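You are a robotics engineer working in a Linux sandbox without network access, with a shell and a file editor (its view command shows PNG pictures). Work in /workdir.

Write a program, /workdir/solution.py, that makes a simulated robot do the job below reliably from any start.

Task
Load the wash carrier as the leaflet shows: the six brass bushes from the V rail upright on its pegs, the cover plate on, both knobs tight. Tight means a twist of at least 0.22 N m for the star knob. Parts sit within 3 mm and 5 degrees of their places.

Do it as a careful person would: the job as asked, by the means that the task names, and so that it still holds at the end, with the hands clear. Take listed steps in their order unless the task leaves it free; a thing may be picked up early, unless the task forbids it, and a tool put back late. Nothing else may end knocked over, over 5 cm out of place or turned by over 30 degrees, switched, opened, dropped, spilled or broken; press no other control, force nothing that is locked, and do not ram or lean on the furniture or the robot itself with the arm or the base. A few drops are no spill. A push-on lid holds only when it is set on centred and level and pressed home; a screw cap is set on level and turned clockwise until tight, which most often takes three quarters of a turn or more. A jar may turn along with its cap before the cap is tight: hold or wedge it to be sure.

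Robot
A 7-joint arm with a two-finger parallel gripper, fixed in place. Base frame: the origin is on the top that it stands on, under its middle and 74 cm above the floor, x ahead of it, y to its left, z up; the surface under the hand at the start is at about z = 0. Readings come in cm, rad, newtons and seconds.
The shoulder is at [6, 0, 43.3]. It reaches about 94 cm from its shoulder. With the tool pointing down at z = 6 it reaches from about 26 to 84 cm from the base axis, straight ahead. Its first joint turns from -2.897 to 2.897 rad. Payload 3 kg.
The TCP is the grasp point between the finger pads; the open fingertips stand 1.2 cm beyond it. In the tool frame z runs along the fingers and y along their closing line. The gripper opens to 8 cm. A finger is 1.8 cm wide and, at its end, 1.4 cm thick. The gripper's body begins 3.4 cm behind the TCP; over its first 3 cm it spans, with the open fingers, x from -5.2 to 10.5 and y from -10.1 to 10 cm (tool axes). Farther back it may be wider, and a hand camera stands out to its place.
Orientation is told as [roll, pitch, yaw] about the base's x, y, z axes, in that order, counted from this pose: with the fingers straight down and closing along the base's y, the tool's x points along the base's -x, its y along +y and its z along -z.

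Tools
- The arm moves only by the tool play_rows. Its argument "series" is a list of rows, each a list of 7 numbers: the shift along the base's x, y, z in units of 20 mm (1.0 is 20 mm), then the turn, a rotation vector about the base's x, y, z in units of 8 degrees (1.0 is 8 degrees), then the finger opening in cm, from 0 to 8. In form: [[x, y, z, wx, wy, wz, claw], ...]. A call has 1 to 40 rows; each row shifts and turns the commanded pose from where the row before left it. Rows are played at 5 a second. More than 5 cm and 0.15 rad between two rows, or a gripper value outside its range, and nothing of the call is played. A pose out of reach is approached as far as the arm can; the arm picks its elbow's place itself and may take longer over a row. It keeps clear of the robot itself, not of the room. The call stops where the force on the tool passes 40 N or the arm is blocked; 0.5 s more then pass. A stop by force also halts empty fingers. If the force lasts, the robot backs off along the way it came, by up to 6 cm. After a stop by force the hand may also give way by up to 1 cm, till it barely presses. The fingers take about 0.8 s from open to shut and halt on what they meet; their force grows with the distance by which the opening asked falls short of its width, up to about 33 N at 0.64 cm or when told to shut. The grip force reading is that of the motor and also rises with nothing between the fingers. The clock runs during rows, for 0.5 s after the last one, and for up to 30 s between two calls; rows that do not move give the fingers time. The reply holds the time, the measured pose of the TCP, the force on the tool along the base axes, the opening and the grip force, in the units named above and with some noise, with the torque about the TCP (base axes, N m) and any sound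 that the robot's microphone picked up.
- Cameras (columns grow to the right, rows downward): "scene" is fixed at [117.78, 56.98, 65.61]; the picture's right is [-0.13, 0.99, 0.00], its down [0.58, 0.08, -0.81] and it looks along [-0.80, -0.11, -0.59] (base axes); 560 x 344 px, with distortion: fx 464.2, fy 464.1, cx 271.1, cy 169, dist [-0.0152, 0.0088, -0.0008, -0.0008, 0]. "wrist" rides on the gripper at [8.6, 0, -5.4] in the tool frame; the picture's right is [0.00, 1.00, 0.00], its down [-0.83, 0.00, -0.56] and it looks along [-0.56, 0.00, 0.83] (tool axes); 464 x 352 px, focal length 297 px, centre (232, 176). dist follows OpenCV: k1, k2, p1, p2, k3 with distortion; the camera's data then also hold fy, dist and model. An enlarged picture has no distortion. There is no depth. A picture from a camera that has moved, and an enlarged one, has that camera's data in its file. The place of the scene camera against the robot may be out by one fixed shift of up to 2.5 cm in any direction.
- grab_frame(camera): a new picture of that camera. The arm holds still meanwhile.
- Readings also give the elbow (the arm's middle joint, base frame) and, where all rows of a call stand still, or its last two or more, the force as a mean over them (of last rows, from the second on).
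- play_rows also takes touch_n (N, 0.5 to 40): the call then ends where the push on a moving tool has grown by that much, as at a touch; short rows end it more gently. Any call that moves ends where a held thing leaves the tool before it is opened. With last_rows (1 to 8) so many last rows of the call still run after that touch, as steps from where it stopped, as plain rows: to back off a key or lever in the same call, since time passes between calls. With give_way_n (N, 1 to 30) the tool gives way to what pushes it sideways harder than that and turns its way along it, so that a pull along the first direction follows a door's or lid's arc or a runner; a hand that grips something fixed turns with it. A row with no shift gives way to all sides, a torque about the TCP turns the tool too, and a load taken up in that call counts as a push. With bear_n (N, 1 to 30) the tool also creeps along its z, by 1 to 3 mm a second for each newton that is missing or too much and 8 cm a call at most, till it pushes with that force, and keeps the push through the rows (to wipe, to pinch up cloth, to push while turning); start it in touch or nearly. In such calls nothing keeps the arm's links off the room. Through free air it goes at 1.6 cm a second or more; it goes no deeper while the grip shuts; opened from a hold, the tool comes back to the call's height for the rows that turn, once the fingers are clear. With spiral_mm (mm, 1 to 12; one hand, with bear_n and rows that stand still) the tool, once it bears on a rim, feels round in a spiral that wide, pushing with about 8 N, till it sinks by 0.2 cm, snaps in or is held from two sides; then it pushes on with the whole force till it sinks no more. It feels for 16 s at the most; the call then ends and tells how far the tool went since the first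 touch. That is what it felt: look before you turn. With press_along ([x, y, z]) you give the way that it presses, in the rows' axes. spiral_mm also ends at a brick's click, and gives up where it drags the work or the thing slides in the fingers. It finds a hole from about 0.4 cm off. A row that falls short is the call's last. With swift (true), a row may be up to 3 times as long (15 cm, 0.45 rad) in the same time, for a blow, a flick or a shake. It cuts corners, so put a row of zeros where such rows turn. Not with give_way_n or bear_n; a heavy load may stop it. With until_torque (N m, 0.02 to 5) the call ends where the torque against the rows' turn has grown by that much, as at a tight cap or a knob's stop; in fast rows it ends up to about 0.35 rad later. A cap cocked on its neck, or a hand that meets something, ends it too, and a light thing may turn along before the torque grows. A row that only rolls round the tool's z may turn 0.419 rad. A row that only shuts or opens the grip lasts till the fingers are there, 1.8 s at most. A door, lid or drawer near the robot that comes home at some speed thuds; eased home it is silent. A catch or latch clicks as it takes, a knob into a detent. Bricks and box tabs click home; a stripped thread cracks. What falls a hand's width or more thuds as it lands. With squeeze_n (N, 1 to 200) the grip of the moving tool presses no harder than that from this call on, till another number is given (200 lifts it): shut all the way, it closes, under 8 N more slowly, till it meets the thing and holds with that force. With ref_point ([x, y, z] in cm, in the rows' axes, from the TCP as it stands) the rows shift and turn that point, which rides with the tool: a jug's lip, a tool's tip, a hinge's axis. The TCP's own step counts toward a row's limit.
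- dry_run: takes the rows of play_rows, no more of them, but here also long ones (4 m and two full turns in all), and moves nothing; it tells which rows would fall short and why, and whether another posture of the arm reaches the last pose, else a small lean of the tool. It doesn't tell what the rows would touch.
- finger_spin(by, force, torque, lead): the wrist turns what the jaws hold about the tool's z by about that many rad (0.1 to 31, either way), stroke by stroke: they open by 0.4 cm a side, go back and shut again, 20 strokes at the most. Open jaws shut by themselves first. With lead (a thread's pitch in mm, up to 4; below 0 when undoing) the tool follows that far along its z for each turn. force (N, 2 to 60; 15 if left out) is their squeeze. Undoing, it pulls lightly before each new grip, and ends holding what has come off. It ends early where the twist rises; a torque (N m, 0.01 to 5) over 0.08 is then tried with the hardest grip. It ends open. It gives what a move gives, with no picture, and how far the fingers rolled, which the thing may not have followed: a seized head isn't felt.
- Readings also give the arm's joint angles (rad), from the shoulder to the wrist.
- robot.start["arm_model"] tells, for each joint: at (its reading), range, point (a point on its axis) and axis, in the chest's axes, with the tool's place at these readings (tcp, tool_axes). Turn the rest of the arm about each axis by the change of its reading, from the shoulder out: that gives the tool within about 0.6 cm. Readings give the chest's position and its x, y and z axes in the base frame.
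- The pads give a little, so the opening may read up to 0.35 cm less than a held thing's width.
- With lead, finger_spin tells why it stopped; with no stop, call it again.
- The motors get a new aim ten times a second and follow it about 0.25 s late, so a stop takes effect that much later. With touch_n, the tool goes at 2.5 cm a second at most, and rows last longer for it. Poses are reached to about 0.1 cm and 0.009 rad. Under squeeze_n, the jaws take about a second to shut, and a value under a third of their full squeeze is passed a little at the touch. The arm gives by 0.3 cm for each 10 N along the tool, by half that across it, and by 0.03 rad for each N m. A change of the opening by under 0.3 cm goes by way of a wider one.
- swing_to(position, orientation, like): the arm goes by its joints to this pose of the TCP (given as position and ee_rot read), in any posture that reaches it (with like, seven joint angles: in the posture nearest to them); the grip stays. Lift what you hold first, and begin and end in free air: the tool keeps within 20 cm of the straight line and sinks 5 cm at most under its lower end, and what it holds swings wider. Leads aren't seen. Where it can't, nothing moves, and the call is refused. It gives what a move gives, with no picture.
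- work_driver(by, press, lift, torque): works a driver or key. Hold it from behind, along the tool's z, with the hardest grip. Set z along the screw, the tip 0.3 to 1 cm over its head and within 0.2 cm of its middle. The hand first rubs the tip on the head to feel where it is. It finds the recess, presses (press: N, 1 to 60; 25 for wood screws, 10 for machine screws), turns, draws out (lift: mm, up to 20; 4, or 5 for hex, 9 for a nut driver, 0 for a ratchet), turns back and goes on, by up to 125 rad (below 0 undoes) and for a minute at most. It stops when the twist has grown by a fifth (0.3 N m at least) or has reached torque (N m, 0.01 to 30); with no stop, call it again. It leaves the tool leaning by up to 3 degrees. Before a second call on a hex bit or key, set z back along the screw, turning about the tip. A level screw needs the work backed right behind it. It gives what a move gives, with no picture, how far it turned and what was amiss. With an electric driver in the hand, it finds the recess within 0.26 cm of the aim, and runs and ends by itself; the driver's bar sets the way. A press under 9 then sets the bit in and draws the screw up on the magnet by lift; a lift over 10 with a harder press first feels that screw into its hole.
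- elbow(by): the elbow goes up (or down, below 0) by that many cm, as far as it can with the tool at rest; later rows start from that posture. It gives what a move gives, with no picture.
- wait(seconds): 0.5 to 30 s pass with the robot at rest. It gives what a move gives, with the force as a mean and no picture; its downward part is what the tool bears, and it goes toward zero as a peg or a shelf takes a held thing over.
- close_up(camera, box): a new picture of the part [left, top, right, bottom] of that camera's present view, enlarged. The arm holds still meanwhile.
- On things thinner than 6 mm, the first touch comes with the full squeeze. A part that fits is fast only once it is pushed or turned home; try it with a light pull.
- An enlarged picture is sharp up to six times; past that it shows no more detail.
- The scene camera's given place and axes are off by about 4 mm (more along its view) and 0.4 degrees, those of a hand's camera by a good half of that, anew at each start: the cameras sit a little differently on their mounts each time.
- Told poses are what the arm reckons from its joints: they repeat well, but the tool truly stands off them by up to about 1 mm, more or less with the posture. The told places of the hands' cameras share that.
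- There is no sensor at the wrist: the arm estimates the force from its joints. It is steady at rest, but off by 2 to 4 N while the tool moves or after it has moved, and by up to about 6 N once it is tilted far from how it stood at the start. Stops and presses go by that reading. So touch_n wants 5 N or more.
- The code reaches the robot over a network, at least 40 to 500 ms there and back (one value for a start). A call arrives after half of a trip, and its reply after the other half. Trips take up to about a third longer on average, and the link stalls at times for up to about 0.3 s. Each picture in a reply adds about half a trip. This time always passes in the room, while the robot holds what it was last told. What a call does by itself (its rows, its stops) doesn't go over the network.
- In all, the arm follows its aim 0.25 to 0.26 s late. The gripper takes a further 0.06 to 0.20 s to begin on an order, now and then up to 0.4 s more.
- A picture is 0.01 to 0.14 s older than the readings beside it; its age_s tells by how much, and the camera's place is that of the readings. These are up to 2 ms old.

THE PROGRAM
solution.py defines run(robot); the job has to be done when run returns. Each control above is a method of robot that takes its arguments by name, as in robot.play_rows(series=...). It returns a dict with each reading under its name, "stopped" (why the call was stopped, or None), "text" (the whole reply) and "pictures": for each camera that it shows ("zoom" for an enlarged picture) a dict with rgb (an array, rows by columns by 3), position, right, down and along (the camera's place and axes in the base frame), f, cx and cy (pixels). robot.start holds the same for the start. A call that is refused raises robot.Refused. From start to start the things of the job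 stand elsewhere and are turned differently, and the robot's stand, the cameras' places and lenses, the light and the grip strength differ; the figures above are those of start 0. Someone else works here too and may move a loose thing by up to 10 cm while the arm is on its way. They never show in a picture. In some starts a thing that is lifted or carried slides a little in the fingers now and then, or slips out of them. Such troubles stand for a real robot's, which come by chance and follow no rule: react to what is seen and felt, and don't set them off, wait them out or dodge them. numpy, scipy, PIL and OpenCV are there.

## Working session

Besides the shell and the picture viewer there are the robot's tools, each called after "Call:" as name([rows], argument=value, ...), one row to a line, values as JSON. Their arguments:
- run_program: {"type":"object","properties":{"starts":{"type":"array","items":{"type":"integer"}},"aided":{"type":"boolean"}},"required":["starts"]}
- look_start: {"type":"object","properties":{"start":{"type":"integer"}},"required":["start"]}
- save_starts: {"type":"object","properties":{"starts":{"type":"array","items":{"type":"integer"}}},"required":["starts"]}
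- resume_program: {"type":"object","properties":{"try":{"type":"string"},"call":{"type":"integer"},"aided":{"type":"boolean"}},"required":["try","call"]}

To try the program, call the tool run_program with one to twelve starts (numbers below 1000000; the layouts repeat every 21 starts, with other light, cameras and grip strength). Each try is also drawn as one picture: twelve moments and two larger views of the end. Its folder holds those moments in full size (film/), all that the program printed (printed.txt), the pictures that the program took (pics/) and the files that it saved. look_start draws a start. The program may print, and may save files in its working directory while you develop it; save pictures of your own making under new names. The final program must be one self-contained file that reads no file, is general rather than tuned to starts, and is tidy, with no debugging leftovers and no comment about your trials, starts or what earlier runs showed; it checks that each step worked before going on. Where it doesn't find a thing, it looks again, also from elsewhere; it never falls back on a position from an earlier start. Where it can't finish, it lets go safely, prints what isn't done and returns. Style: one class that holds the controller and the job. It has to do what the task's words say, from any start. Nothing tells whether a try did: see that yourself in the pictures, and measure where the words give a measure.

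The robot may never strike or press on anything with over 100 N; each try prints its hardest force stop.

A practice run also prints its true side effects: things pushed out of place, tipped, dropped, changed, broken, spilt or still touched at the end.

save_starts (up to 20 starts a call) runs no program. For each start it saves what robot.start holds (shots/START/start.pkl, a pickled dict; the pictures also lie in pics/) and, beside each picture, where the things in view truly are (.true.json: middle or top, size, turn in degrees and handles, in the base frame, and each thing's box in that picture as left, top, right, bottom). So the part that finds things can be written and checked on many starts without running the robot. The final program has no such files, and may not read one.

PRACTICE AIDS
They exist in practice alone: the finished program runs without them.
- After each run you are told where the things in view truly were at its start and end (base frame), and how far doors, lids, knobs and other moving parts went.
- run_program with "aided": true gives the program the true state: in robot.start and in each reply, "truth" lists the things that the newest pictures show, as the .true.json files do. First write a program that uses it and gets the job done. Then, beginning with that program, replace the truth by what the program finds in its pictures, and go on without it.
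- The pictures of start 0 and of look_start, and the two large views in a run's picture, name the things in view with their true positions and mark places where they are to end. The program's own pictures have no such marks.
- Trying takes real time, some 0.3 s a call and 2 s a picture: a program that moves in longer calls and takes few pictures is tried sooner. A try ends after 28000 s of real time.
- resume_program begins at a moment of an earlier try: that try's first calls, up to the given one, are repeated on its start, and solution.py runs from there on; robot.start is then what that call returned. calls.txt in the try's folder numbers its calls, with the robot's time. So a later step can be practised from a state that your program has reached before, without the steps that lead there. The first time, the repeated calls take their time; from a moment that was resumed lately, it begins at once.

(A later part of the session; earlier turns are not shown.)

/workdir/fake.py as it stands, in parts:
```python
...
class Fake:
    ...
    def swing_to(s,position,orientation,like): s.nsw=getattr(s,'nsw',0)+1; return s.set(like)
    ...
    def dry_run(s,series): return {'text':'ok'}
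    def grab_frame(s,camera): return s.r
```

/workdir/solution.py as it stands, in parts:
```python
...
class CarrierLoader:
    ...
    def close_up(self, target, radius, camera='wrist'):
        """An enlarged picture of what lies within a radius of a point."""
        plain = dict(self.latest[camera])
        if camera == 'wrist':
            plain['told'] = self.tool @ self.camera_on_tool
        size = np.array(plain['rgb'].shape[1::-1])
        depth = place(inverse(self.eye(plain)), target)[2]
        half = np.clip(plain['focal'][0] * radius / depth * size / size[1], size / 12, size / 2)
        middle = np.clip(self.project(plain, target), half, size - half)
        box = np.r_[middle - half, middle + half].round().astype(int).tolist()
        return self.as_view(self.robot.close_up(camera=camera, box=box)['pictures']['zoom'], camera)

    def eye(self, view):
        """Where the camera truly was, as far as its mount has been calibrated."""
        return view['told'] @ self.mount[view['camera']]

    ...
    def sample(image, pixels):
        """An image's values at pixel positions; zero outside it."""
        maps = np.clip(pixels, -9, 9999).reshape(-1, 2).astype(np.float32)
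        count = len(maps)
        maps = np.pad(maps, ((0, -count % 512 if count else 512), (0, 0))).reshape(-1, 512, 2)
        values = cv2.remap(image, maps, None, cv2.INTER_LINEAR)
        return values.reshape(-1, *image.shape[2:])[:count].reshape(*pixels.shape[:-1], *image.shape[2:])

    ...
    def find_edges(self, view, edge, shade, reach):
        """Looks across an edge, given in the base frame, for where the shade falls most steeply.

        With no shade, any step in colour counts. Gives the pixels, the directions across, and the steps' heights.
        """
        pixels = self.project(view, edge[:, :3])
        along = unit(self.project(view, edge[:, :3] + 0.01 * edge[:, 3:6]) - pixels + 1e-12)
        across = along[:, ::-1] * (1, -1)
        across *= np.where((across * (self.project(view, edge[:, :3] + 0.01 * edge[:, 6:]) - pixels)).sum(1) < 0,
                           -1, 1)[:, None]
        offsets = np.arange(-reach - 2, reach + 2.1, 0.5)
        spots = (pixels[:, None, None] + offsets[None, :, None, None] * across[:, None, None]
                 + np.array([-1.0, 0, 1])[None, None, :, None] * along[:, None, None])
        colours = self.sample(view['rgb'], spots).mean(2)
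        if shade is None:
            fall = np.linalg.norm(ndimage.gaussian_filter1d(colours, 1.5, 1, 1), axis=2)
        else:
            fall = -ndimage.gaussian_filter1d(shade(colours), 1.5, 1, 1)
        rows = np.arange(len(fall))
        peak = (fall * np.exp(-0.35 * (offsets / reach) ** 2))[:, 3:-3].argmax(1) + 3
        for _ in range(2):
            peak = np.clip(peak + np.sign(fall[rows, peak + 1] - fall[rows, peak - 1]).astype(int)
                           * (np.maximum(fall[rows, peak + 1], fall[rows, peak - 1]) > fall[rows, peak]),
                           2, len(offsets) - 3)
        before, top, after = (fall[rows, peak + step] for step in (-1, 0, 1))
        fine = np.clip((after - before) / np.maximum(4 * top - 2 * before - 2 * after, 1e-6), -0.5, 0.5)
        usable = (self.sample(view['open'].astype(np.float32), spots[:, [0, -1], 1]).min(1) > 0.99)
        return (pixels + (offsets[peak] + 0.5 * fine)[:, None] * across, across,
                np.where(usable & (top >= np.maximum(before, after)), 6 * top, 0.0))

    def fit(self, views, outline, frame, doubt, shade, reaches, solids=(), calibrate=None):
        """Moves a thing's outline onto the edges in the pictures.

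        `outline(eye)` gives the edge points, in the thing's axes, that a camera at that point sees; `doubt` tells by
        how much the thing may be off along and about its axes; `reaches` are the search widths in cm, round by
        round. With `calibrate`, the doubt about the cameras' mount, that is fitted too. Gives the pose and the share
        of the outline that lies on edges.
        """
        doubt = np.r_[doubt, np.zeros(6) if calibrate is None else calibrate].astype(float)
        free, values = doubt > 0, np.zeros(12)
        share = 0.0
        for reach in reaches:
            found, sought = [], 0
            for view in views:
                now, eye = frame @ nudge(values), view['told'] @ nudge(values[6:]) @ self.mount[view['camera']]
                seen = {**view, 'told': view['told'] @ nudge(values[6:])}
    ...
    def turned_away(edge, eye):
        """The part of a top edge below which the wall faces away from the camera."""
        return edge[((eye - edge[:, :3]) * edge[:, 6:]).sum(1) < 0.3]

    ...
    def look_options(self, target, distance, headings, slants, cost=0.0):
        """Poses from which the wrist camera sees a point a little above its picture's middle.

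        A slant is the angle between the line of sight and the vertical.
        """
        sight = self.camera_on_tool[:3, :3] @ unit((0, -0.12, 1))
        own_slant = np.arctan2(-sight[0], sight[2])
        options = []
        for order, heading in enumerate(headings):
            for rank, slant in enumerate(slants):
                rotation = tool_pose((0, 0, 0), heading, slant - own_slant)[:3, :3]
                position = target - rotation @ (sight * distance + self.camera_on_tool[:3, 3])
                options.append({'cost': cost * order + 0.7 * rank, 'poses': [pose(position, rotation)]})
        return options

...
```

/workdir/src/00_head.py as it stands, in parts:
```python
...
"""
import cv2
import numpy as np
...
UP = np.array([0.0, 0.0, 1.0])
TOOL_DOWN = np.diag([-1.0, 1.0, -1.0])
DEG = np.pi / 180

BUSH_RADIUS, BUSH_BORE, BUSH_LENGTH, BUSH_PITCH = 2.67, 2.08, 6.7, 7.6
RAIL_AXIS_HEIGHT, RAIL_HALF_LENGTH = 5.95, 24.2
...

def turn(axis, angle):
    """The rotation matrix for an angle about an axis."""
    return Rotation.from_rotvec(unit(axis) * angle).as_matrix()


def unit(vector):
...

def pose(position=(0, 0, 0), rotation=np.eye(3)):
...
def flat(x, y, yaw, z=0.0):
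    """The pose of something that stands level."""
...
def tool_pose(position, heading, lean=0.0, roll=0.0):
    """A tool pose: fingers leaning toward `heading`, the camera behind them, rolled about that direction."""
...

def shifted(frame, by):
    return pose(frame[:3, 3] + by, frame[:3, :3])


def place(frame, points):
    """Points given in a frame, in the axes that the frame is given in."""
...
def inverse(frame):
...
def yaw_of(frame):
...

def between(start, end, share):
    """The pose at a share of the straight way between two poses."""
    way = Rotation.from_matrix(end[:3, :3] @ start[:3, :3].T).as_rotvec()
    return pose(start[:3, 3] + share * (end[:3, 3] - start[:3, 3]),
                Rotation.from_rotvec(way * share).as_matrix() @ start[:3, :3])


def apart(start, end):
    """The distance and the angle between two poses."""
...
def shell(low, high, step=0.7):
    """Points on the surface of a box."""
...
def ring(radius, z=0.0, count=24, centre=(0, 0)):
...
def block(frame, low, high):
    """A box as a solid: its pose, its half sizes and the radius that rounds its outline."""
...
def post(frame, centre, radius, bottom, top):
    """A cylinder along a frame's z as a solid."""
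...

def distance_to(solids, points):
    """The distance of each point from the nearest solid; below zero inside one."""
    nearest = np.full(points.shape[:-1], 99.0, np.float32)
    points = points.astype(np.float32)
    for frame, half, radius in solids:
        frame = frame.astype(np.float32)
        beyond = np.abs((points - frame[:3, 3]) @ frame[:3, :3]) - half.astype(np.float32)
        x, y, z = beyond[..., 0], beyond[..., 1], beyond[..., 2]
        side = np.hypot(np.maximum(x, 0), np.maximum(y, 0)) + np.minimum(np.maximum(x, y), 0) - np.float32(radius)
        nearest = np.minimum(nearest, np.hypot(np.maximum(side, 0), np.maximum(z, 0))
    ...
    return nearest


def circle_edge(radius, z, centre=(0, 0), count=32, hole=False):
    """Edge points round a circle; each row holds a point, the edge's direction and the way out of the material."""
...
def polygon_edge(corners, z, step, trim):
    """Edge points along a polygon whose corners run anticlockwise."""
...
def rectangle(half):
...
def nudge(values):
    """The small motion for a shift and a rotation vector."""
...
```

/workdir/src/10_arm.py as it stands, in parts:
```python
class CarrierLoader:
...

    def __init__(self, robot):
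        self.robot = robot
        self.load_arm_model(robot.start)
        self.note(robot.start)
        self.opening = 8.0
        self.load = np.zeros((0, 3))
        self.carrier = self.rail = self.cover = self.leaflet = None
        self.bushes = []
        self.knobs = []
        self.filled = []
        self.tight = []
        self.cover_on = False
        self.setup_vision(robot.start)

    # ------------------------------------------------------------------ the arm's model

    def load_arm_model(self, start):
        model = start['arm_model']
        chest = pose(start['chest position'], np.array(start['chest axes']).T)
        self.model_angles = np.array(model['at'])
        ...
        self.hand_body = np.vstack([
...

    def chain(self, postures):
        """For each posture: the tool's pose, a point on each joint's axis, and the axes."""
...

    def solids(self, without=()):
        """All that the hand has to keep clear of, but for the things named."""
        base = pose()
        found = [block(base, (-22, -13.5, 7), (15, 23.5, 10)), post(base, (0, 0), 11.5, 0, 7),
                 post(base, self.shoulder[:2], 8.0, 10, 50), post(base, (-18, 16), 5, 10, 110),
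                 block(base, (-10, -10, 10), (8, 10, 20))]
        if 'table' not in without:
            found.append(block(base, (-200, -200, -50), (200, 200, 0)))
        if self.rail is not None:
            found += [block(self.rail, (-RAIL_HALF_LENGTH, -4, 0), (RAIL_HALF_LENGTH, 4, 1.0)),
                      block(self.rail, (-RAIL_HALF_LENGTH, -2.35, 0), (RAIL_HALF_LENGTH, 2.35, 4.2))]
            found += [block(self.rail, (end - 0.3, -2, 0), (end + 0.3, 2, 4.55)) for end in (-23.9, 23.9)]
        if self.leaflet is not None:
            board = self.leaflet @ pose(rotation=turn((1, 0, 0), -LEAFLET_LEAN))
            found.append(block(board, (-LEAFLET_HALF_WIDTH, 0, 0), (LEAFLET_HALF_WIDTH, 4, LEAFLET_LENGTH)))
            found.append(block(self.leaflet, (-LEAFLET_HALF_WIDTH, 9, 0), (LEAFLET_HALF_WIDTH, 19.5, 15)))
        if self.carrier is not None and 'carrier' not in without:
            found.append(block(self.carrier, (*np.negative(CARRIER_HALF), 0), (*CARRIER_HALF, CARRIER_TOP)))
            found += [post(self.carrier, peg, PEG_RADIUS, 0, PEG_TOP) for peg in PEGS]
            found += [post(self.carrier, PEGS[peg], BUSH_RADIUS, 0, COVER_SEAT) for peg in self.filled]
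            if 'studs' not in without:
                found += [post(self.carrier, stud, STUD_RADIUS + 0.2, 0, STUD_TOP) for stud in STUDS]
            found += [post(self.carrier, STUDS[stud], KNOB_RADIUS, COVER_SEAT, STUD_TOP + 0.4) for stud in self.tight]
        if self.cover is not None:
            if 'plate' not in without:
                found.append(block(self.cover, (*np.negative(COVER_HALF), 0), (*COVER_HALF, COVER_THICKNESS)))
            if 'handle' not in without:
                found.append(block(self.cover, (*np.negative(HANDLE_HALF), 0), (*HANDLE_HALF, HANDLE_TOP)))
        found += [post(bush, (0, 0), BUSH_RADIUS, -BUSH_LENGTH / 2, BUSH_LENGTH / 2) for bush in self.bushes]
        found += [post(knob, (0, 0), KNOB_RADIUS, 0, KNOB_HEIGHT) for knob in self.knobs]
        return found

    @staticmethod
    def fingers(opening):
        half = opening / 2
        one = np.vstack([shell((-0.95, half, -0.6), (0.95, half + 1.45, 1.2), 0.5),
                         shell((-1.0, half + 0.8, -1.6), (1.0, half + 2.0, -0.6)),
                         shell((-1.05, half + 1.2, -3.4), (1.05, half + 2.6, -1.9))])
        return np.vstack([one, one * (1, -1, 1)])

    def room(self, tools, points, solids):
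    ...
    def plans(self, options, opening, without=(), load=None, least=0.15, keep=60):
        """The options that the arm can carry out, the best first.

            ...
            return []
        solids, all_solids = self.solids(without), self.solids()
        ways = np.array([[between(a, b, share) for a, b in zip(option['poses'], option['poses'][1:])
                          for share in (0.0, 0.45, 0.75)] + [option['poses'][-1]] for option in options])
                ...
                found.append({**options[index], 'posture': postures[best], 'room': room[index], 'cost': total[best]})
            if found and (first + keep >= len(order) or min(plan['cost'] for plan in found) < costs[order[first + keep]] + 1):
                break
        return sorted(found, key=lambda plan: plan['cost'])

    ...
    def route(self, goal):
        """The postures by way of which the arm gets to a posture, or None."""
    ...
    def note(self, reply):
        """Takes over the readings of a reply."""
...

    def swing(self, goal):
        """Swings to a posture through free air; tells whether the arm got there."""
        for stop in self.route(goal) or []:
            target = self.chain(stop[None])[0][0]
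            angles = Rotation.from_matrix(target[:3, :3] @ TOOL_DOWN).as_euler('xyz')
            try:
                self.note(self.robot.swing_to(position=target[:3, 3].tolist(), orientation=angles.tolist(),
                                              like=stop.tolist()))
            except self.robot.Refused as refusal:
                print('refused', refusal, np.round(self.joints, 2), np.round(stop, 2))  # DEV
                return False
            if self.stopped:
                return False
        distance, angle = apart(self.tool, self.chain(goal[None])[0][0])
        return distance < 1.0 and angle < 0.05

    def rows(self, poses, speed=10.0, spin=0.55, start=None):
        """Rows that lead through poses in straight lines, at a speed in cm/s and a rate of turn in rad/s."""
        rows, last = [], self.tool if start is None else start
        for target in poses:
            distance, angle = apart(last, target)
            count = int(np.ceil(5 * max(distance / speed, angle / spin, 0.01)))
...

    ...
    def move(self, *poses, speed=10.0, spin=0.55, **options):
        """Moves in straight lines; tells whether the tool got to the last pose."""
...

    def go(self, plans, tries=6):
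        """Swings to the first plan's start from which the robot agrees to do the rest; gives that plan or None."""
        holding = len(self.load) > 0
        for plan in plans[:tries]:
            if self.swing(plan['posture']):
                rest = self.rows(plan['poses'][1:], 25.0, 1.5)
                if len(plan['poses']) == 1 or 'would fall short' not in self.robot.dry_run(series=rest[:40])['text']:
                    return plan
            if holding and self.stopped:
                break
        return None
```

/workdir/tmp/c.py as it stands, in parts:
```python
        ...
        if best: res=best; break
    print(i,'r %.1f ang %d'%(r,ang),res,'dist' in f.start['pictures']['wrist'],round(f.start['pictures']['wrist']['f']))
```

```bash
cd /workdir && mkdir -p old && cp -r src old/src_v1
python - <<'EOF'
s=open('src/00_head.py').read()
a=s.index('BUSH_RADIUS, BUSH_BORE'); b=s.index('\n\ndef turn')
s=s[:a]+'''BUSH_RADIUS, BUSH_BORE, BUSH_LENGTH, BUSH_PITCH, BUSH_CHAMFER = 2.67, 2.08, 6.7, 7.6, 0.14
RAIL_AXIS_HEIGHT, RAIL_HALF_LENGTH = 5.95, 24.2
CARRIER_HALF, CARRIER_TOP = (15.5, 8.0), 1.4
PEGS = np.array([[x, y] for y in (4.3, -4.3) for x in (-8.6, 0.0, 8.6)])
PEG_TOP, PEG_RADIUS = 3.6, 2.0
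STUDS = np.array([[-13.9, 0.0], [13.9, 0.0]])
STUD_TOP, STUD_RADIUS, THREAD_PITCH_MM = 10.3, 0.4, 1.25
COVER_HALF, COVER_THICKNESS, COVER_HOLE = (15.5, 7.3), 0.5, 1.45
COVER_SEAT = CARRIER_TOP + BUSH_LENGTH
HANDLE_HALF, HANDLE_MIDDLE, HANDLE_TOP = (4.8, 0.8), 3.7, 4.4
KNOB_RADIUS, KNOB_HOLE, KNOB_HEIGHT, KNOB_PROFILE = 1.9, 0.41, 2.2, (1.9, 1.68, 1.42, 1.68)
LEAFLET_HALF_WIDTH, LEAFLET_LENGTH, LEAFLET_LEAN = 21.0, 30.6, 30 * DEG

MAT_COLOUR = np.array([83.0, 110.0, 92.0], np.float32)
CELL = 0.5
CHART = np.dstack(np.meshgrid(np.arange(-50, 125, CELL), np.arange(-115, 115, CELL), [0.0], indexing='ij')).squeeze()
'''+s[b:]
s=s.replace("CHART = np.dstack(np.meshgrid(np.arange(-50, 125, CELL), np.arange(-115, 115, CELL), [0.0], indexing='ij')).squeeze()","CHART = np.stack(np.meshgrid(np.arange(-50, 125, CELL), np.arange(-115, 115, CELL), 0.0, indexing='ij'), -1)[:, :, 0]")
s=s.replace('''def shifted(frame, by):''','''def level(frame, z=0.0):
    """The level pose at a frame's place and heading."""
    return flat(*frame[:2, 3], yaw_of(frame), z)


def lying(x, y, yaw, z):
    """The pose of a bush whose axis, its z, lies level along a heading."""
    return flat(x, y, yaw, z) @ pose(rotation=np.array([[0.0, 0, 1], [1, 0, 0], [0, 1, 0]]))


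def shifted(frame, by):''')
s=s.replace('''def between(start, end, share):''','''def tilt_of(frame):
    return np.arccos(np.clip(frame[2, 2], -1, 1))


def between(start, end, share):''')
s=s.replace('''def distance_to(solids, points):''','''def corners_of(solid):
    """Points whose convex hull holds a solid."""
    frame, half, radius = solid
    return place(frame, (shell(-half, half, 999)[:, None] + ring(radius * 1.08, 0, 8)).reshape(-1, 3))


def distance_to(solids, points):''')
s+='''

def spread(frame, *steps):
    """Poses about a frame: all combinations of the shifts along and the turns about its axes."""
    steps = steps + ((0.0,),) * (6 - len(steps))
    values = np.stack(np.meshgrid(*steps, indexing='ij'), -1).reshape(-1, 6)
    motions = np.tile(np.eye(4), (len(values), 1, 1))
    motions[:, :3, :3], motions[:, :3, 3] = Rotation.from_rotvec(values[:, 3:]).as_matrix(), values[:, :3]
    return frame @ motions


def span(reach, step):
    """Evenly spaced values from -reach to reach."""
    return np.linspace(-reach, reach, 2 * int(round(reach / step)) + 1)


def ramp(values, low, high):
    return np.clip((values - low) / (high - low), 0, 1)


def whiteness(rgb):
    return np.minimum(rgb[..., 0], rgb[..., 2])


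def blueness(rgb):
    return rgb[..., 2] - rgb[..., 0]


def goldness(rgb):
    return 1.5 * rgb[..., 0] - rgb[..., 2]


def darkness(rgb):
    return -3 * rgb[..., 1]


def greenness(rgb):
    return (rgb[..., 1] - (rgb[..., 0] + rgb[..., 2]) / 2) / (rgb[..., 1] + 10)


def colour_classes(rgb):
    """For each kind of surface, how much each pixel looks like it, from 0 to 1."""
    rgb = cv2.GaussianBlur(rgb, (0, 0), 0.8)
    red, green, blue = np.moveaxis(rgb, 2, 0)
    tint, greenish = (red - blue) / (np.maximum(red, blue) + 10), ramp(greenness(rgb), 0.07, 0.13)
    neutral = ramp(np.abs(tint), 0.24, 0.16)
    return {'mat': greenish * ramp(np.abs(tint + 0.09), 0.25, 0.17) * ramp(green, 45, 65),
            'white': (1 - greenish) * neutral * ramp(whiteness(rgb), 105, 130),
            'dark': (1 - greenish) * neutral * ramp(green, 135, 115),
            'blue': ramp(-tint, 0.28, 0.4) * ramp(blue, 60, 90),
            'brass': ramp(tint, 0.06, 0.16) * ramp(red, 85, 115) * ramp(red - green, -25, -10)}
'''
open('src/00_head.py','w').write(s)

s=open('src/10_arm.py').read()
a=s.index('    def __init__'); b=s.index("    # ------------------------------------------------------------------ the arm's model")
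s=s[:a]+'''    def __init__(self, robot):
        self.robot = robot
        self.load_arm_model(robot.start)
        self.note(robot.start)
        self.opening = 8.0
        self.holding, self.held, self.load = None, None, np.zeros((0, 3))
        self.gain, self.mount, self.calibrated = np.ones(3, np.float32), np.eye(4), False
        self.view = self.as_view(robot.start['pictures']['wrist'])
        self.camera_on_tool = inverse(self.tool) @ self.view['told']
        self.rail = self.carrier = self.cover = self.leaflet = None
        self.bushes, self.knobs, self.clutter, self.false_knobs = [], [], None, []
        self.mat, self.good_places = np.zeros(CHART.shape[:2], bool), []
        self.filled, self.cover_on, self.knobs_on, self.tight = [], False, [], []

'''+s[b:]
a=s.index('    def solids(self'); b=s.index('    @staticmethod\n    def fingers')
s=s[:a]+'''    def solids(self, without=()):
        """All that the hand has to keep clear of, but for the things named.

        The 'bush' and the 'knob' are those that are next in turn: the first of their lists.
        """
        base = pose()
        found = [block(base, (-22, -13.5, 7), (15, 23.5, 10)), post(base, (0, 0), 11.5, 0, 7),
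                 post(base, self.shoulder[:2], 8.0, 10, 50), post(base, (-18, 16), 5, 10, 110),
                 block(base, (-10, -10, 10), (8, 10, 20))]
        if 'table' not in without:
            found.append(block(base, (-200, -200, -50), (200, 200, 0)))
        if 'clutter' not in without:
            found += self.clutter or []
        if self.rail is not None and 'rail' not in without:
            found += [block(self.rail, (-RAIL_HALF_LENGTH, -4, 0), (RAIL_HALF_LENGTH, 4, 1.0)),
                      block(self.rail, (-RAIL_HALF_LENGTH, -2.35, 0), (RAIL_HALF_LENGTH, 2.35, 4.2))]
            found += [block(self.rail, (end - 0.3, -2, 0), (end + 0.3, 2, 4.55)) for end in (-23.9, 23.9)]
        if self.leaflet is not None:
            board = self.leaflet @ pose(rotation=turn((1, 0, 0), -LEAFLET_LEAN))
            found.append(block(board, (-LEAFLET_HALF_WIDTH, 0, 0), (LEAFLET_HALF_WIDTH, 4, LEAFLET_LENGTH)))
            found.append(block(self.leaflet, (-LEAFLET_HALF_WIDTH, 9, 0), (LEAFLET_HALF_WIDTH, 19.5, 15)))
        if self.carrier is not None and 'carrier' not in without:
            found.append(block(self.carrier, (*np.negative(CARRIER_HALF), 0), (*CARRIER_HALF, CARRIER_TOP)))
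            if 'pegs' not in without:
                found += [post(self.carrier, peg, PEG_RADIUS, 0, PEG_TOP) for peg in PEGS]
        if self.carrier is not None and 'loaded' not in without:
            found += [post(self.carrier, PEGS[peg], BUSH_RADIUS, CARRIER_TOP, COVER_SEAT) for peg in self.filled]
        if self.carrier is not None and 'studs' not in without:
            found += [post(self.carrier, stud, STUD_RADIUS + 0.2, CARRIER_TOP, STUD_TOP) for stud in STUDS]
            found += [post(self.carrier, STUDS[stud], KNOB_RADIUS, COVER_SEAT, STUD_TOP + 1) for stud in self.knobs_on]
        if self.cover is not None and self.holding != 'cover':
            if 'plate' not in without:
                found.append(block(self.cover, (*np.negative(COVER_HALF), 0), (*COVER_HALF, COVER_THICKNESS)))
            if 'handle' not in without:
                found.append(block(self.cover, (*np.negative(HANDLE_HALF), 0), (*HANDLE_HALF, HANDLE_TOP)))
        found += [post(bush, (0, 0), BUSH_RADIUS, -BUSH_LENGTH / 2, BUSH_LENGTH / 2)
                  for bush in self.bushes['bush' in without:]]
        found += [post(knob, (0, 0), KNOB_RADIUS, 0, KNOB_HEIGHT) for knob in self.knobs['knob' in without:]]
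        return found

'''+s[b:]
s=s.replace("solids, all_solids = self.solids(without), self.solids()\n","solids, all_solids = self.solids(without), self.solids({'bush', 'knob'}.intersection(without))\n")
s=s.replace("""            if found and (first + keep >= len(order) or min(plan['cost'] for plan in found) < costs[order[first + keep]] + 1):
                break""","""            if found and first + keep < len(order):
                if min(plan['cost'] for plan in found) < costs[order[first + keep]] + 1:
                    break""")
a=s.index('    def swing(self, goal)'); b=s.index('    def rows(self')
s=s[:a]+'''    def swing(self, goal):
        """Swings to a posture through free air, by rows where the robot won't swing; tells whether it got there."""
        for stop in self.route(goal) or []:
            way = self.chain(np.linspace(self.joints, stop, int(np.abs(stop - self.joints).max() / 0.4) + 3))[0]
            angles = Rotation.from_matrix(way[-1, :3, :3] @ TOOL_DOWN).as_euler('xyz')
            try:
                self.note(self.robot.swing_to(position=way[-1, :3, 3].tolist(), orientation=angles.tolist(),
                                              like=stop.tolist()))
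            except self.robot.Refused:
                if not self.in_reach(way[1:]):
                    return False
                self.move(*way[1:], speed=15.0)
            self.need(not self.stopped, f'a swing was stopped ({self.stopped})')
        distance, angle = apart(self.tool, self.chain(goal[None])[0][0])
        return distance < 1.0 and angle < 0.05

    def in_reach(self, poses):
        """Whether the robot agrees to go through the poses from where it stands."""
        return 'would fall short' not in self.robot.dry_run(series=self.rows(poses, 25.0, 1.5)[:40])['text']

'''+s[b:]
s=s.replace("def rows(self, poses, speed=10.0, spin=0.55, start=None):","def rows(self, poses, speed=10.0, spin=0.55):").replace("rows, last = [], self.tool if start is None else start","rows, last = [], self.tool")
a=s.index('    def go(self')
s=s[:a]+'''    def go(self, plans, tries=6):
        """Swings to the first plan's start from which the robot agrees to do the rest; gives that plan or None."""
        for plan in plans[:tries]:
            if self.swing(plan['posture']) and (len(plan['poses']) == 1 or self.in_reach(plan['poses'][1:])):
                return plan
        return None

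    @staticmethod
    def need(condition, setback):
        """Ends the present step with a setback unless the condition holds."""
        if not condition:
            raise RuntimeError(setback)

'''
open('src/10_arm.py','w').write(s)
EOF
cat > src/20_vision.py <<'EOF'
    # ------------------------------------------------------------------ pictures

    def as_view(self, picture):
        axes = Rotation.from_matrix(np.c_[picture['right'], picture['down'], picture['along']]).as_matrix()
        view = {'rgb': picture['rgb'].astype(np.float32) * self.gain, 'told': pose(picture['position'], axes),
                'focal': picture['f'], 'centre': np.array([picture['cx'], picture['cy']]) - 0.5,
                'open': np.ones(picture['rgb'].shape[:2], np.float32)}
        half = self.gap / 2
        parts = [((-1.3, half - 0.2, -0.9), (1.3, half + 1.8, 1.5)), ((-1.4, half + 0.5, -1.6), (1.4, half + 2.3, -0.4)),
                 ((-1.4, half + 0.7, -3.6), (1.4, half + 3.0, -1.6))]
        view['open'] = self.uncovered(view, [block(self.tool @ pose(rotation=turn(UP, side)), *part)
                                             for part in parts for side in (0, np.pi)])
        return view

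    def picture(self):
        self.view = self.as_view(self.robot.grab_frame(camera='wrist')['pictures']['wrist'])
        return self.view

    def close_up(self, target, radius):
        """An enlarged picture of what lies within a radius of a point."""
        plain = {**self.view, 'told': self.tool @ self.camera_on_tool}
        size = np.array(plain['rgb'].shape[1::-1])
        depth = place(inverse(self.eye(plain)), target)[2]
        half = np.clip(plain['focal'] * radius / depth * size / size[1], size / 12, size / 2)
        middle = np.clip(self.project(plain, target), half, size - half)
        box = np.r_[middle - half, middle + half].round().astype(int).tolist()
        return self.as_view(self.robot.close_up(camera='wrist', box=box)['pictures']['zoom'])

    def balance(self, view):
        """Sets the colour gains by the table's green mat, for this picture and those to come."""
        red, green, blue = np.moveaxis(view['rgb'], 2, 0)
        mat = (greenness(view['rgb']) > 0.13) & (green > 1.07 * np.maximum(red, blue)) & (view['open'] > 0)
        if mat.mean() > 0.1:
            mat &= green > 0.85 * np.percentile(green[mat], 70)
            gain = MAT_COLOUR / np.median(view['rgb'][mat], 0)
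            view['rgb'], self.gain = view['rgb'] * gain, self.gain * gain
        return view

    def eye(self, view):
        """Where the camera truly was, as far as its mount has been calibrated."""
        return view['told'] @ self.mount

    def project(self, view, points, eye=None):
        local = place(inverse(self.eye(view) if eye is None else eye), points)
        return local[..., :2] / np.maximum(local[..., 2:], 0.05) * view['focal'] + view['centre']

    @staticmethod
    def sample(image, pixels):
        """An image's values at pixel positions; zero outside it."""
        maps = np.clip(pixels, -9, 9999).reshape(-1, 2).astype(np.float32)
        count = len(maps)
        maps = np.pad(maps, ((0, -count % 512 if count else 512), (0, 0))).reshape(-1, 512, 2)
        values = cv2.remap(image, maps, None, cv2.INTER_LINEAR)
        return values.reshape(-1, *image.shape[2:])[:count].reshape(*pixels.shape[:-1], *image.shape[2:])

    def uncovered(self, view, solids):
        """The mask of the pixels that neither the fingers nor the solids cover."""
        mask = view['open'].copy()
        for solid in solids:
            corners = corners_of(solid)
            ahead = place(inverse(self.eye(view)), corners)[:, 2] > 1.0
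            if ahead.sum() > 2:
                outline = cv2.convexHull(np.clip(self.project(view, corners[ahead]), -3e4, 3e4).round().astype(np.int32))
                cv2.fillConvexPoly(mask, outline, 0)
        return mask

    def in_sight(self, view, points, solids=()):
        """Which points the picture shows, with neither the fingers nor one of the solids in front of them."""
        seen = self.sample(view['open'], self.project(view, points)) > 0.99
        if len(solids) and seen.any():
            way = self.eye(view)[:3, 3] - points[seen]
            steps = np.minimum(np.r_[np.arange(0.7, 12, 0.7), np.arange(12, 40, 2.0)],
                               np.linalg.norm(way, axis=1)[:, None])
            seen[seen] = distance_to(solids, points[seen][:, None] + steps[..., None] * unit(way)[:, None]).min(1) > 0.25
        return seen

    def look_options(self, target, distance, headings, slants, cost):
        """Poses from which the wrist camera sees a point a little above its picture's middle.

        A slant is the angle between the line of sight and the vertical; each heading costs that much more than the
        one before it.
        """
        sight = self.camera_on_tool[:3, :3] @ unit((0, -0.12, 1))
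        own_slant = np.arctan2(-sight[0], sight[2])
        options = []
        for order, heading in enumerate(headings):
            for rank, slant in enumerate(slants):
                rotation = tool_pose((0, 0, 0), heading, slant - own_slant)[:3, :3]
                position = target - rotation @ (sight * distance + self.camera_on_tool[:3, 3])
                options.append({'cost': cost * order + 0.7 * rank, 'poses': [pose(position, rotation)]})
        return options

    def look_from(self, target, distance, headings=None, slants=(0.0, 15 * DEG, 30 * DEG), cost=0.0):
        """Takes the wrist camera to where it sees a point; gives the picture, or None if there is no such place."""
        headings = np.arange(8) * np.pi / 4 if headings is None else headings
        options = self.look_options(np.asarray(target, float), distance, headings, slants, cost)
        return self.picture() if self.go(self.plans(options, self.opening, load=self.load, least=2.0)) else None

    # ------------------------------------------------------------------ matching shapes

    def chart(self, views, height, wanted, unwanted=None, solids=()):
        """A map of the table at a height: 1 for one kind of surface, -1 for another (or any other), else 0."""
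        total = weight = 0
        for view in views:
            classes, seen = colour_classes(view['rgb']), self.uncovered(view, solids)
            against = 1 - classes[wanted] if unwanted is None else classes[unwanted]
            pixels = self.project(view, CHART + UP * height)
            total = total + self.sample((classes[wanted] - against) * seen, pixels)
            weight = weight + self.sample(seen, pixels)
        return total / np.maximum(weight, 1)

    @staticmethod
    def match(chart, half, radius, rim, allowed=True):
        """The pose at which a rounded rectangle stands out best from a rim around it, and how well, up to 1."""
        steps = span(np.ceil(np.hypot(*half) + radius + rim), CELL)
        cells = np.stack(np.meshgrid(steps, steps, 0.0, indexing='ij'), -1)[:, :, 0]
        best = None, -1.0
        for yaw in np.linspace(0, np.pi, int(3 * max(half)) + 1, endpoint=False):
            distance = distance_to([(flat(0, 0, yaw), np.array([*half, 9.0]), radius)], cells)
            inside, outside = distance < 0, (distance > CELL) & (distance < rim)
            scores = cv2.filter2D(chart, -1, (inside / inside.sum() - outside / outside.sum()) / 2) * allowed
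            cell = np.unravel_index(scores.argmax(), scores.shape)
            if scores[cell] > best[1]:
                best = flat(*CHART[cell][:2], yaw), scores[cell]
        return best

    def best_of(self, views, outline, frames, shade, depth, cap=50.0, solids=()):
        """Of several poses, the one with the greatest step in shade across a thing's outline, and that step, up to 1.

        With no shade, any step in colour counts. The step is taken a depth inside and outside the outline.
        """
        total, count = np.zeros(len(frames)), np.zeros(len(frames))
        sought = 0
        for view in views:
            edge = outline(place(inverse(frames[len(frames) // 2]), self.eye(view)[:3, 3]))
            sides = (edge[:, None, :3] + depth * np.array([[-1], [1]]) * edge[:, None, 6:]).reshape(-1, 3)
            pixels = self.project(view, sides @ frames[:, :3, :3].transpose(0, 2, 1) + frames[:, None, :3, 3])
            image = cv2.GaussianBlur(view['rgb'], (0, 0), 1.0)
            values = self.sample(image if shade is None else shade(image), pixels)
            steps = values[:, 0::2] - values[:, 1::2]
            seen = self.sample(self.uncovered(view, solids), pixels) > 0.99
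            seen = seen[:, 0::2] & seen[:, 1::2]
            total += (np.clip((np.linalg.norm(steps, axis=2) if shade is None else steps) / cap, -1, 1) * seen).sum(1)
            count += seen.sum(1)
            sought = max(sought, len(edge))
        scores = total / np.maximum(count, max(0.3 * sought, 0.8 * count.max(), 1))
        return frames[scores.argmax()], scores.max()

    def find_edges(self, view, edge, shade, reach):
        """Looks across an edge, given in the base frame, for where the shade falls most steeply.

        With no shade, any step in colour counts. Gives the pixels, the directions across, and the steps' heights.
        """
        pixels = self.project(view, edge[:, :3])
        along = unit(self.project(view, edge[:, :3] + 0.01 * edge[:, 3:6]) - pixels + 1e-12)
        across = along[:, ::-1] * (1, -1)
        across *= np.where((across * (self.project(view, edge[:, :3] + 0.01 * edge[:, 6:]) - pixels)).sum(1) < 0,
                           -1, 1)[:, None]
        offsets = np.arange(-reach - 2, reach + 2.1, 0.5)
        spots = (pixels[:, None, None] + offsets[None, :, None, None] * across[:, None, None]
                 + np.array([-1.0, 0, 1])[None, None, :, None] * along[:, None, None])
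        colours = self.sample(view['rgb'], spots).mean(2)
        if shade is None:
            fall = np.linalg.norm(ndimage.gaussian_filter1d(colours, 1.5, 1, 1), axis=2)
        else:
            fall = -ndimage.gaussian_filter1d(shade(colours), 1.5, 1, 1)
        rows = np.arange(len(fall))
        peak = (fall * np.exp(-0.35 * (offsets / reach) ** 2))[:, 3:-3].argmax(1) + 3
        for _ in range(2):
            peak = np.clip(peak + np.sign(fall[rows, peak + 1] - fall[rows, peak - 1]).astype(int)
                           * (np.maximum(fall[rows, peak + 1], fall[rows, peak - 1]) > fall[rows, peak]),
                           2, len(offsets) - 3)
        before, top, after = (fall[rows, peak + step] for step in (-1, 0, 1))
        fine = np.clip((after - before) / np.maximum(4 * top - 2 * before - 2 * after, 1e-6), -0.5, 0.5)
        usable = self.sample(view['open'], spots[:, [0, -1], 1]).min(1) > 0.99
        return (pixels + (offsets[peak] + 0.5 * fine)[:, None] * across, across,
                np.where(usable & (top >= np.maximum(before, after)), 6 * top, 0.0))

    def fit(self, views, parts, frame, doubt, reaches, solids=(), mount_doubt=(0,) * 6):
        """Moves a thing's outline onto the edges in the pictures.

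        `parts` pairs outlines with the shades that fall across them; an outline gives the edge points, in the thing's
        axes, that a camera at some point sees. `doubt` tells by how much the thing may be off along and about its
        axes; `reaches` are the search widths in cm, round by round. With a `mount_doubt` the camera's mount is fitted
        too. Gives the pose and the share of the outline that lies on edges.
        """
        doubt = np.r_[doubt, mount_doubt].astype(float)
        free, values = doubt > 0, np.zeros(12)
        share = 0.0
        for reach in reaches:
            found, sought = [], 0
            for view, (outline, shade) in itertools.product(views, parts):
                now, seen = frame @ nudge(values), {**view, 'told': view['told'] @ nudge(values[6:])}
                local = outline(place(inverse(now), self.eye(seen)[:3, 3]))
                local = local[self.in_sight(seen, place(now, local[:, :3]), solids)]
                if len(local) < 3:
                    continue
                edge = np.c_[place(now, local[:, :3]), local[:, 3:6] @ now[:3, :3].T, local[:, 6:] @ now[:3, :3].T]
                scale = view['focal'] / np.median(place(inverse(self.eye(seen)), edge[:, :3])[:, 2])
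                pixels, across, height = self.find_edges(seen, edge, shade, max(2.0, round(reach * scale)))
                good = height > 10
                sought += len(local)
                found.append((view, local[good, :3], pixels[good], across[good], max(0.5, 0.025 * scale)))
            if sum(len(item[1]) for item in found) < 10:
                return frame, 0.0

            def misses(guess):
                values[free] = guess * doubt[free]
                now, mount = frame @ nudge(values), nudge(values[6:]) @ self.mount
                return np.concatenate([
                    ((self.project(view, place(now, points), view['told'] @ mount) - pixels) * across).sum(1) / slack
                    for view, points, pixels, across, slack in found] + [guess])

            result = least_squares(misses, values[free] / doubt[free], loss='cauchy', f_scale=max(1.0, 4 * reach),
                                   max_nfev=12)
            share = (np.abs(misses(result.x)[:-free.sum()]) < 2).sum() / sought
        if share > 0.7:
            self.mount = nudge(values[6:]) @ self.mount
        return frame @ nudge(values), share

    # ------------------------------------------------------------------ outlines, as seen from a point

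    @staticmethod
    def turned_away(edge, eye):
        """The part of a top edge below which the wall faces away from the camera."""
        return edge[((eye - edge[:, :3]) * edge[:, 6:]).sum(1) < 0.3]

    def carrier_outline(self, eye):
        return self.turned_away(polygon_edge(rectangle(CARRIER_HALF), CARRIER_TOP, 0.5, 0.6), eye)

    def cover_outline(self, eye):
        edges = [polygon_edge(rectangle(COVER_HALF), COVER_THICKNESS, 0.5, 0.6)]
        edges += [circle_edge(COVER_HOLE, COVER_THICKNESS, peg, 24, hole=True) for peg in PEGS]
        return self.turned_away(np.vstack(edges), eye)

    @staticmethod
    def leaflet_outline(_eye):
        edge = polygon_edge(rectangle((LEAFLET_HALF_WIDTH, LEAFLET_LENGTH / 2)) + (0, LEAFLET_LENGTH / 2), 0, 1.5, 1)
        return (edge[edge[:, 1] < 20].reshape(-1, 3) @ turn((1, 0, 0), np.pi / 2 - LEAFLET_LEAN).T).reshape(-1, 9)

    @staticmethod
    def rim_outline(eye):
        """The outer and the inner edge of a bush's end face, the one toward its z."""
        edges = []
        for radius, side in ((BUSH_RADIUS, 1), (BUSH_BORE, -1)):
            edge = circle_edge(radius, BUSH_LENGTH / 2 - BUSH_CHAMFER, count=48, hole=side < 0)
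            chamfer_hidden = ((eye - edge[:, :3]) * (edge[:, 6:] + UP)).sum(1) < 0
            edge[chamfer_hidden, :3] += BUSH_CHAMFER * (UP - edge[chamfer_hidden, 6:])
            edges.append(edge)
        return np.vstack(edges)

    @staticmethod
    def bore_outline(eye):
        """The far end of a bush's bore, as far as it shows through the near end."""
        edge = circle_edge(BUSH_BORE, BUSH_CHAMFER - BUSH_LENGTH / 2, count=48)
        way = eye - edge[:, :3]
        at_rim = edge[:, :3] + way * (BUSH_LENGTH - 2 * BUSH_CHAMFER) / way[:, 2:]
        return edge[np.hypot(*at_rim[:, :2].T) < BUSH_BORE - 0.2]

    @staticmethod
    def flank_outline(eye, half_length=BUSH_LENGTH / 2):
        """The silhouette of a bush."""
        bearing = np.arctan2(eye[1], eye[0])
        opening = np.arccos(min(BUSH_RADIUS / np.hypot(*eye[:2]), 1.0))
        edges = []
        for angle in (bearing - opening, bearing + opening):
            outward = np.array([np.cos(angle), np.sin(angle), 0])
            points = outward * BUSH_RADIUS + UP * span(half_length - 0.4, 0.35)[:, None]
            edges.append(np.c_[points, np.tile(np.r_[UP, outward], (len(points), 1))])
        for end in (-1, 1):
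            edge = circle_edge(BUSH_RADIUS, end * (half_length - BUSH_CHAMFER), count=36)
            wall_shows = ((eye - edge[:, :3]) * edge[:, 6:]).sum(1) > 0
            face_shows = end * eye[2] > half_length
            if not face_shows:
                edge[:, 6:] = UP * end
            edges.append(edge[wall_shows != face_shows])
        return np.vstack(edges)

    @staticmethod
    def hole_outline(_eye):
        """The mouth of a knob's hole."""
        return circle_edge(KNOB_HOLE, KNOB_HEIGHT, count=24)

    @staticmethod
    def star_outline(_eye):
        """The edge of a knob's top face; its points lie on its x."""
        corners = ring(1.0, 0.0, 24)[:, :2] * np.tile(KNOB_PROFILE, 6)[:, None]
        return polygon_edge(corners, KNOB_HEIGHT, 9, 0.14)

EOF
sed -i 's/^import cv2$/import itertools\n\nimport cv2/' src/00_head.py
```

```text
(no output)
```

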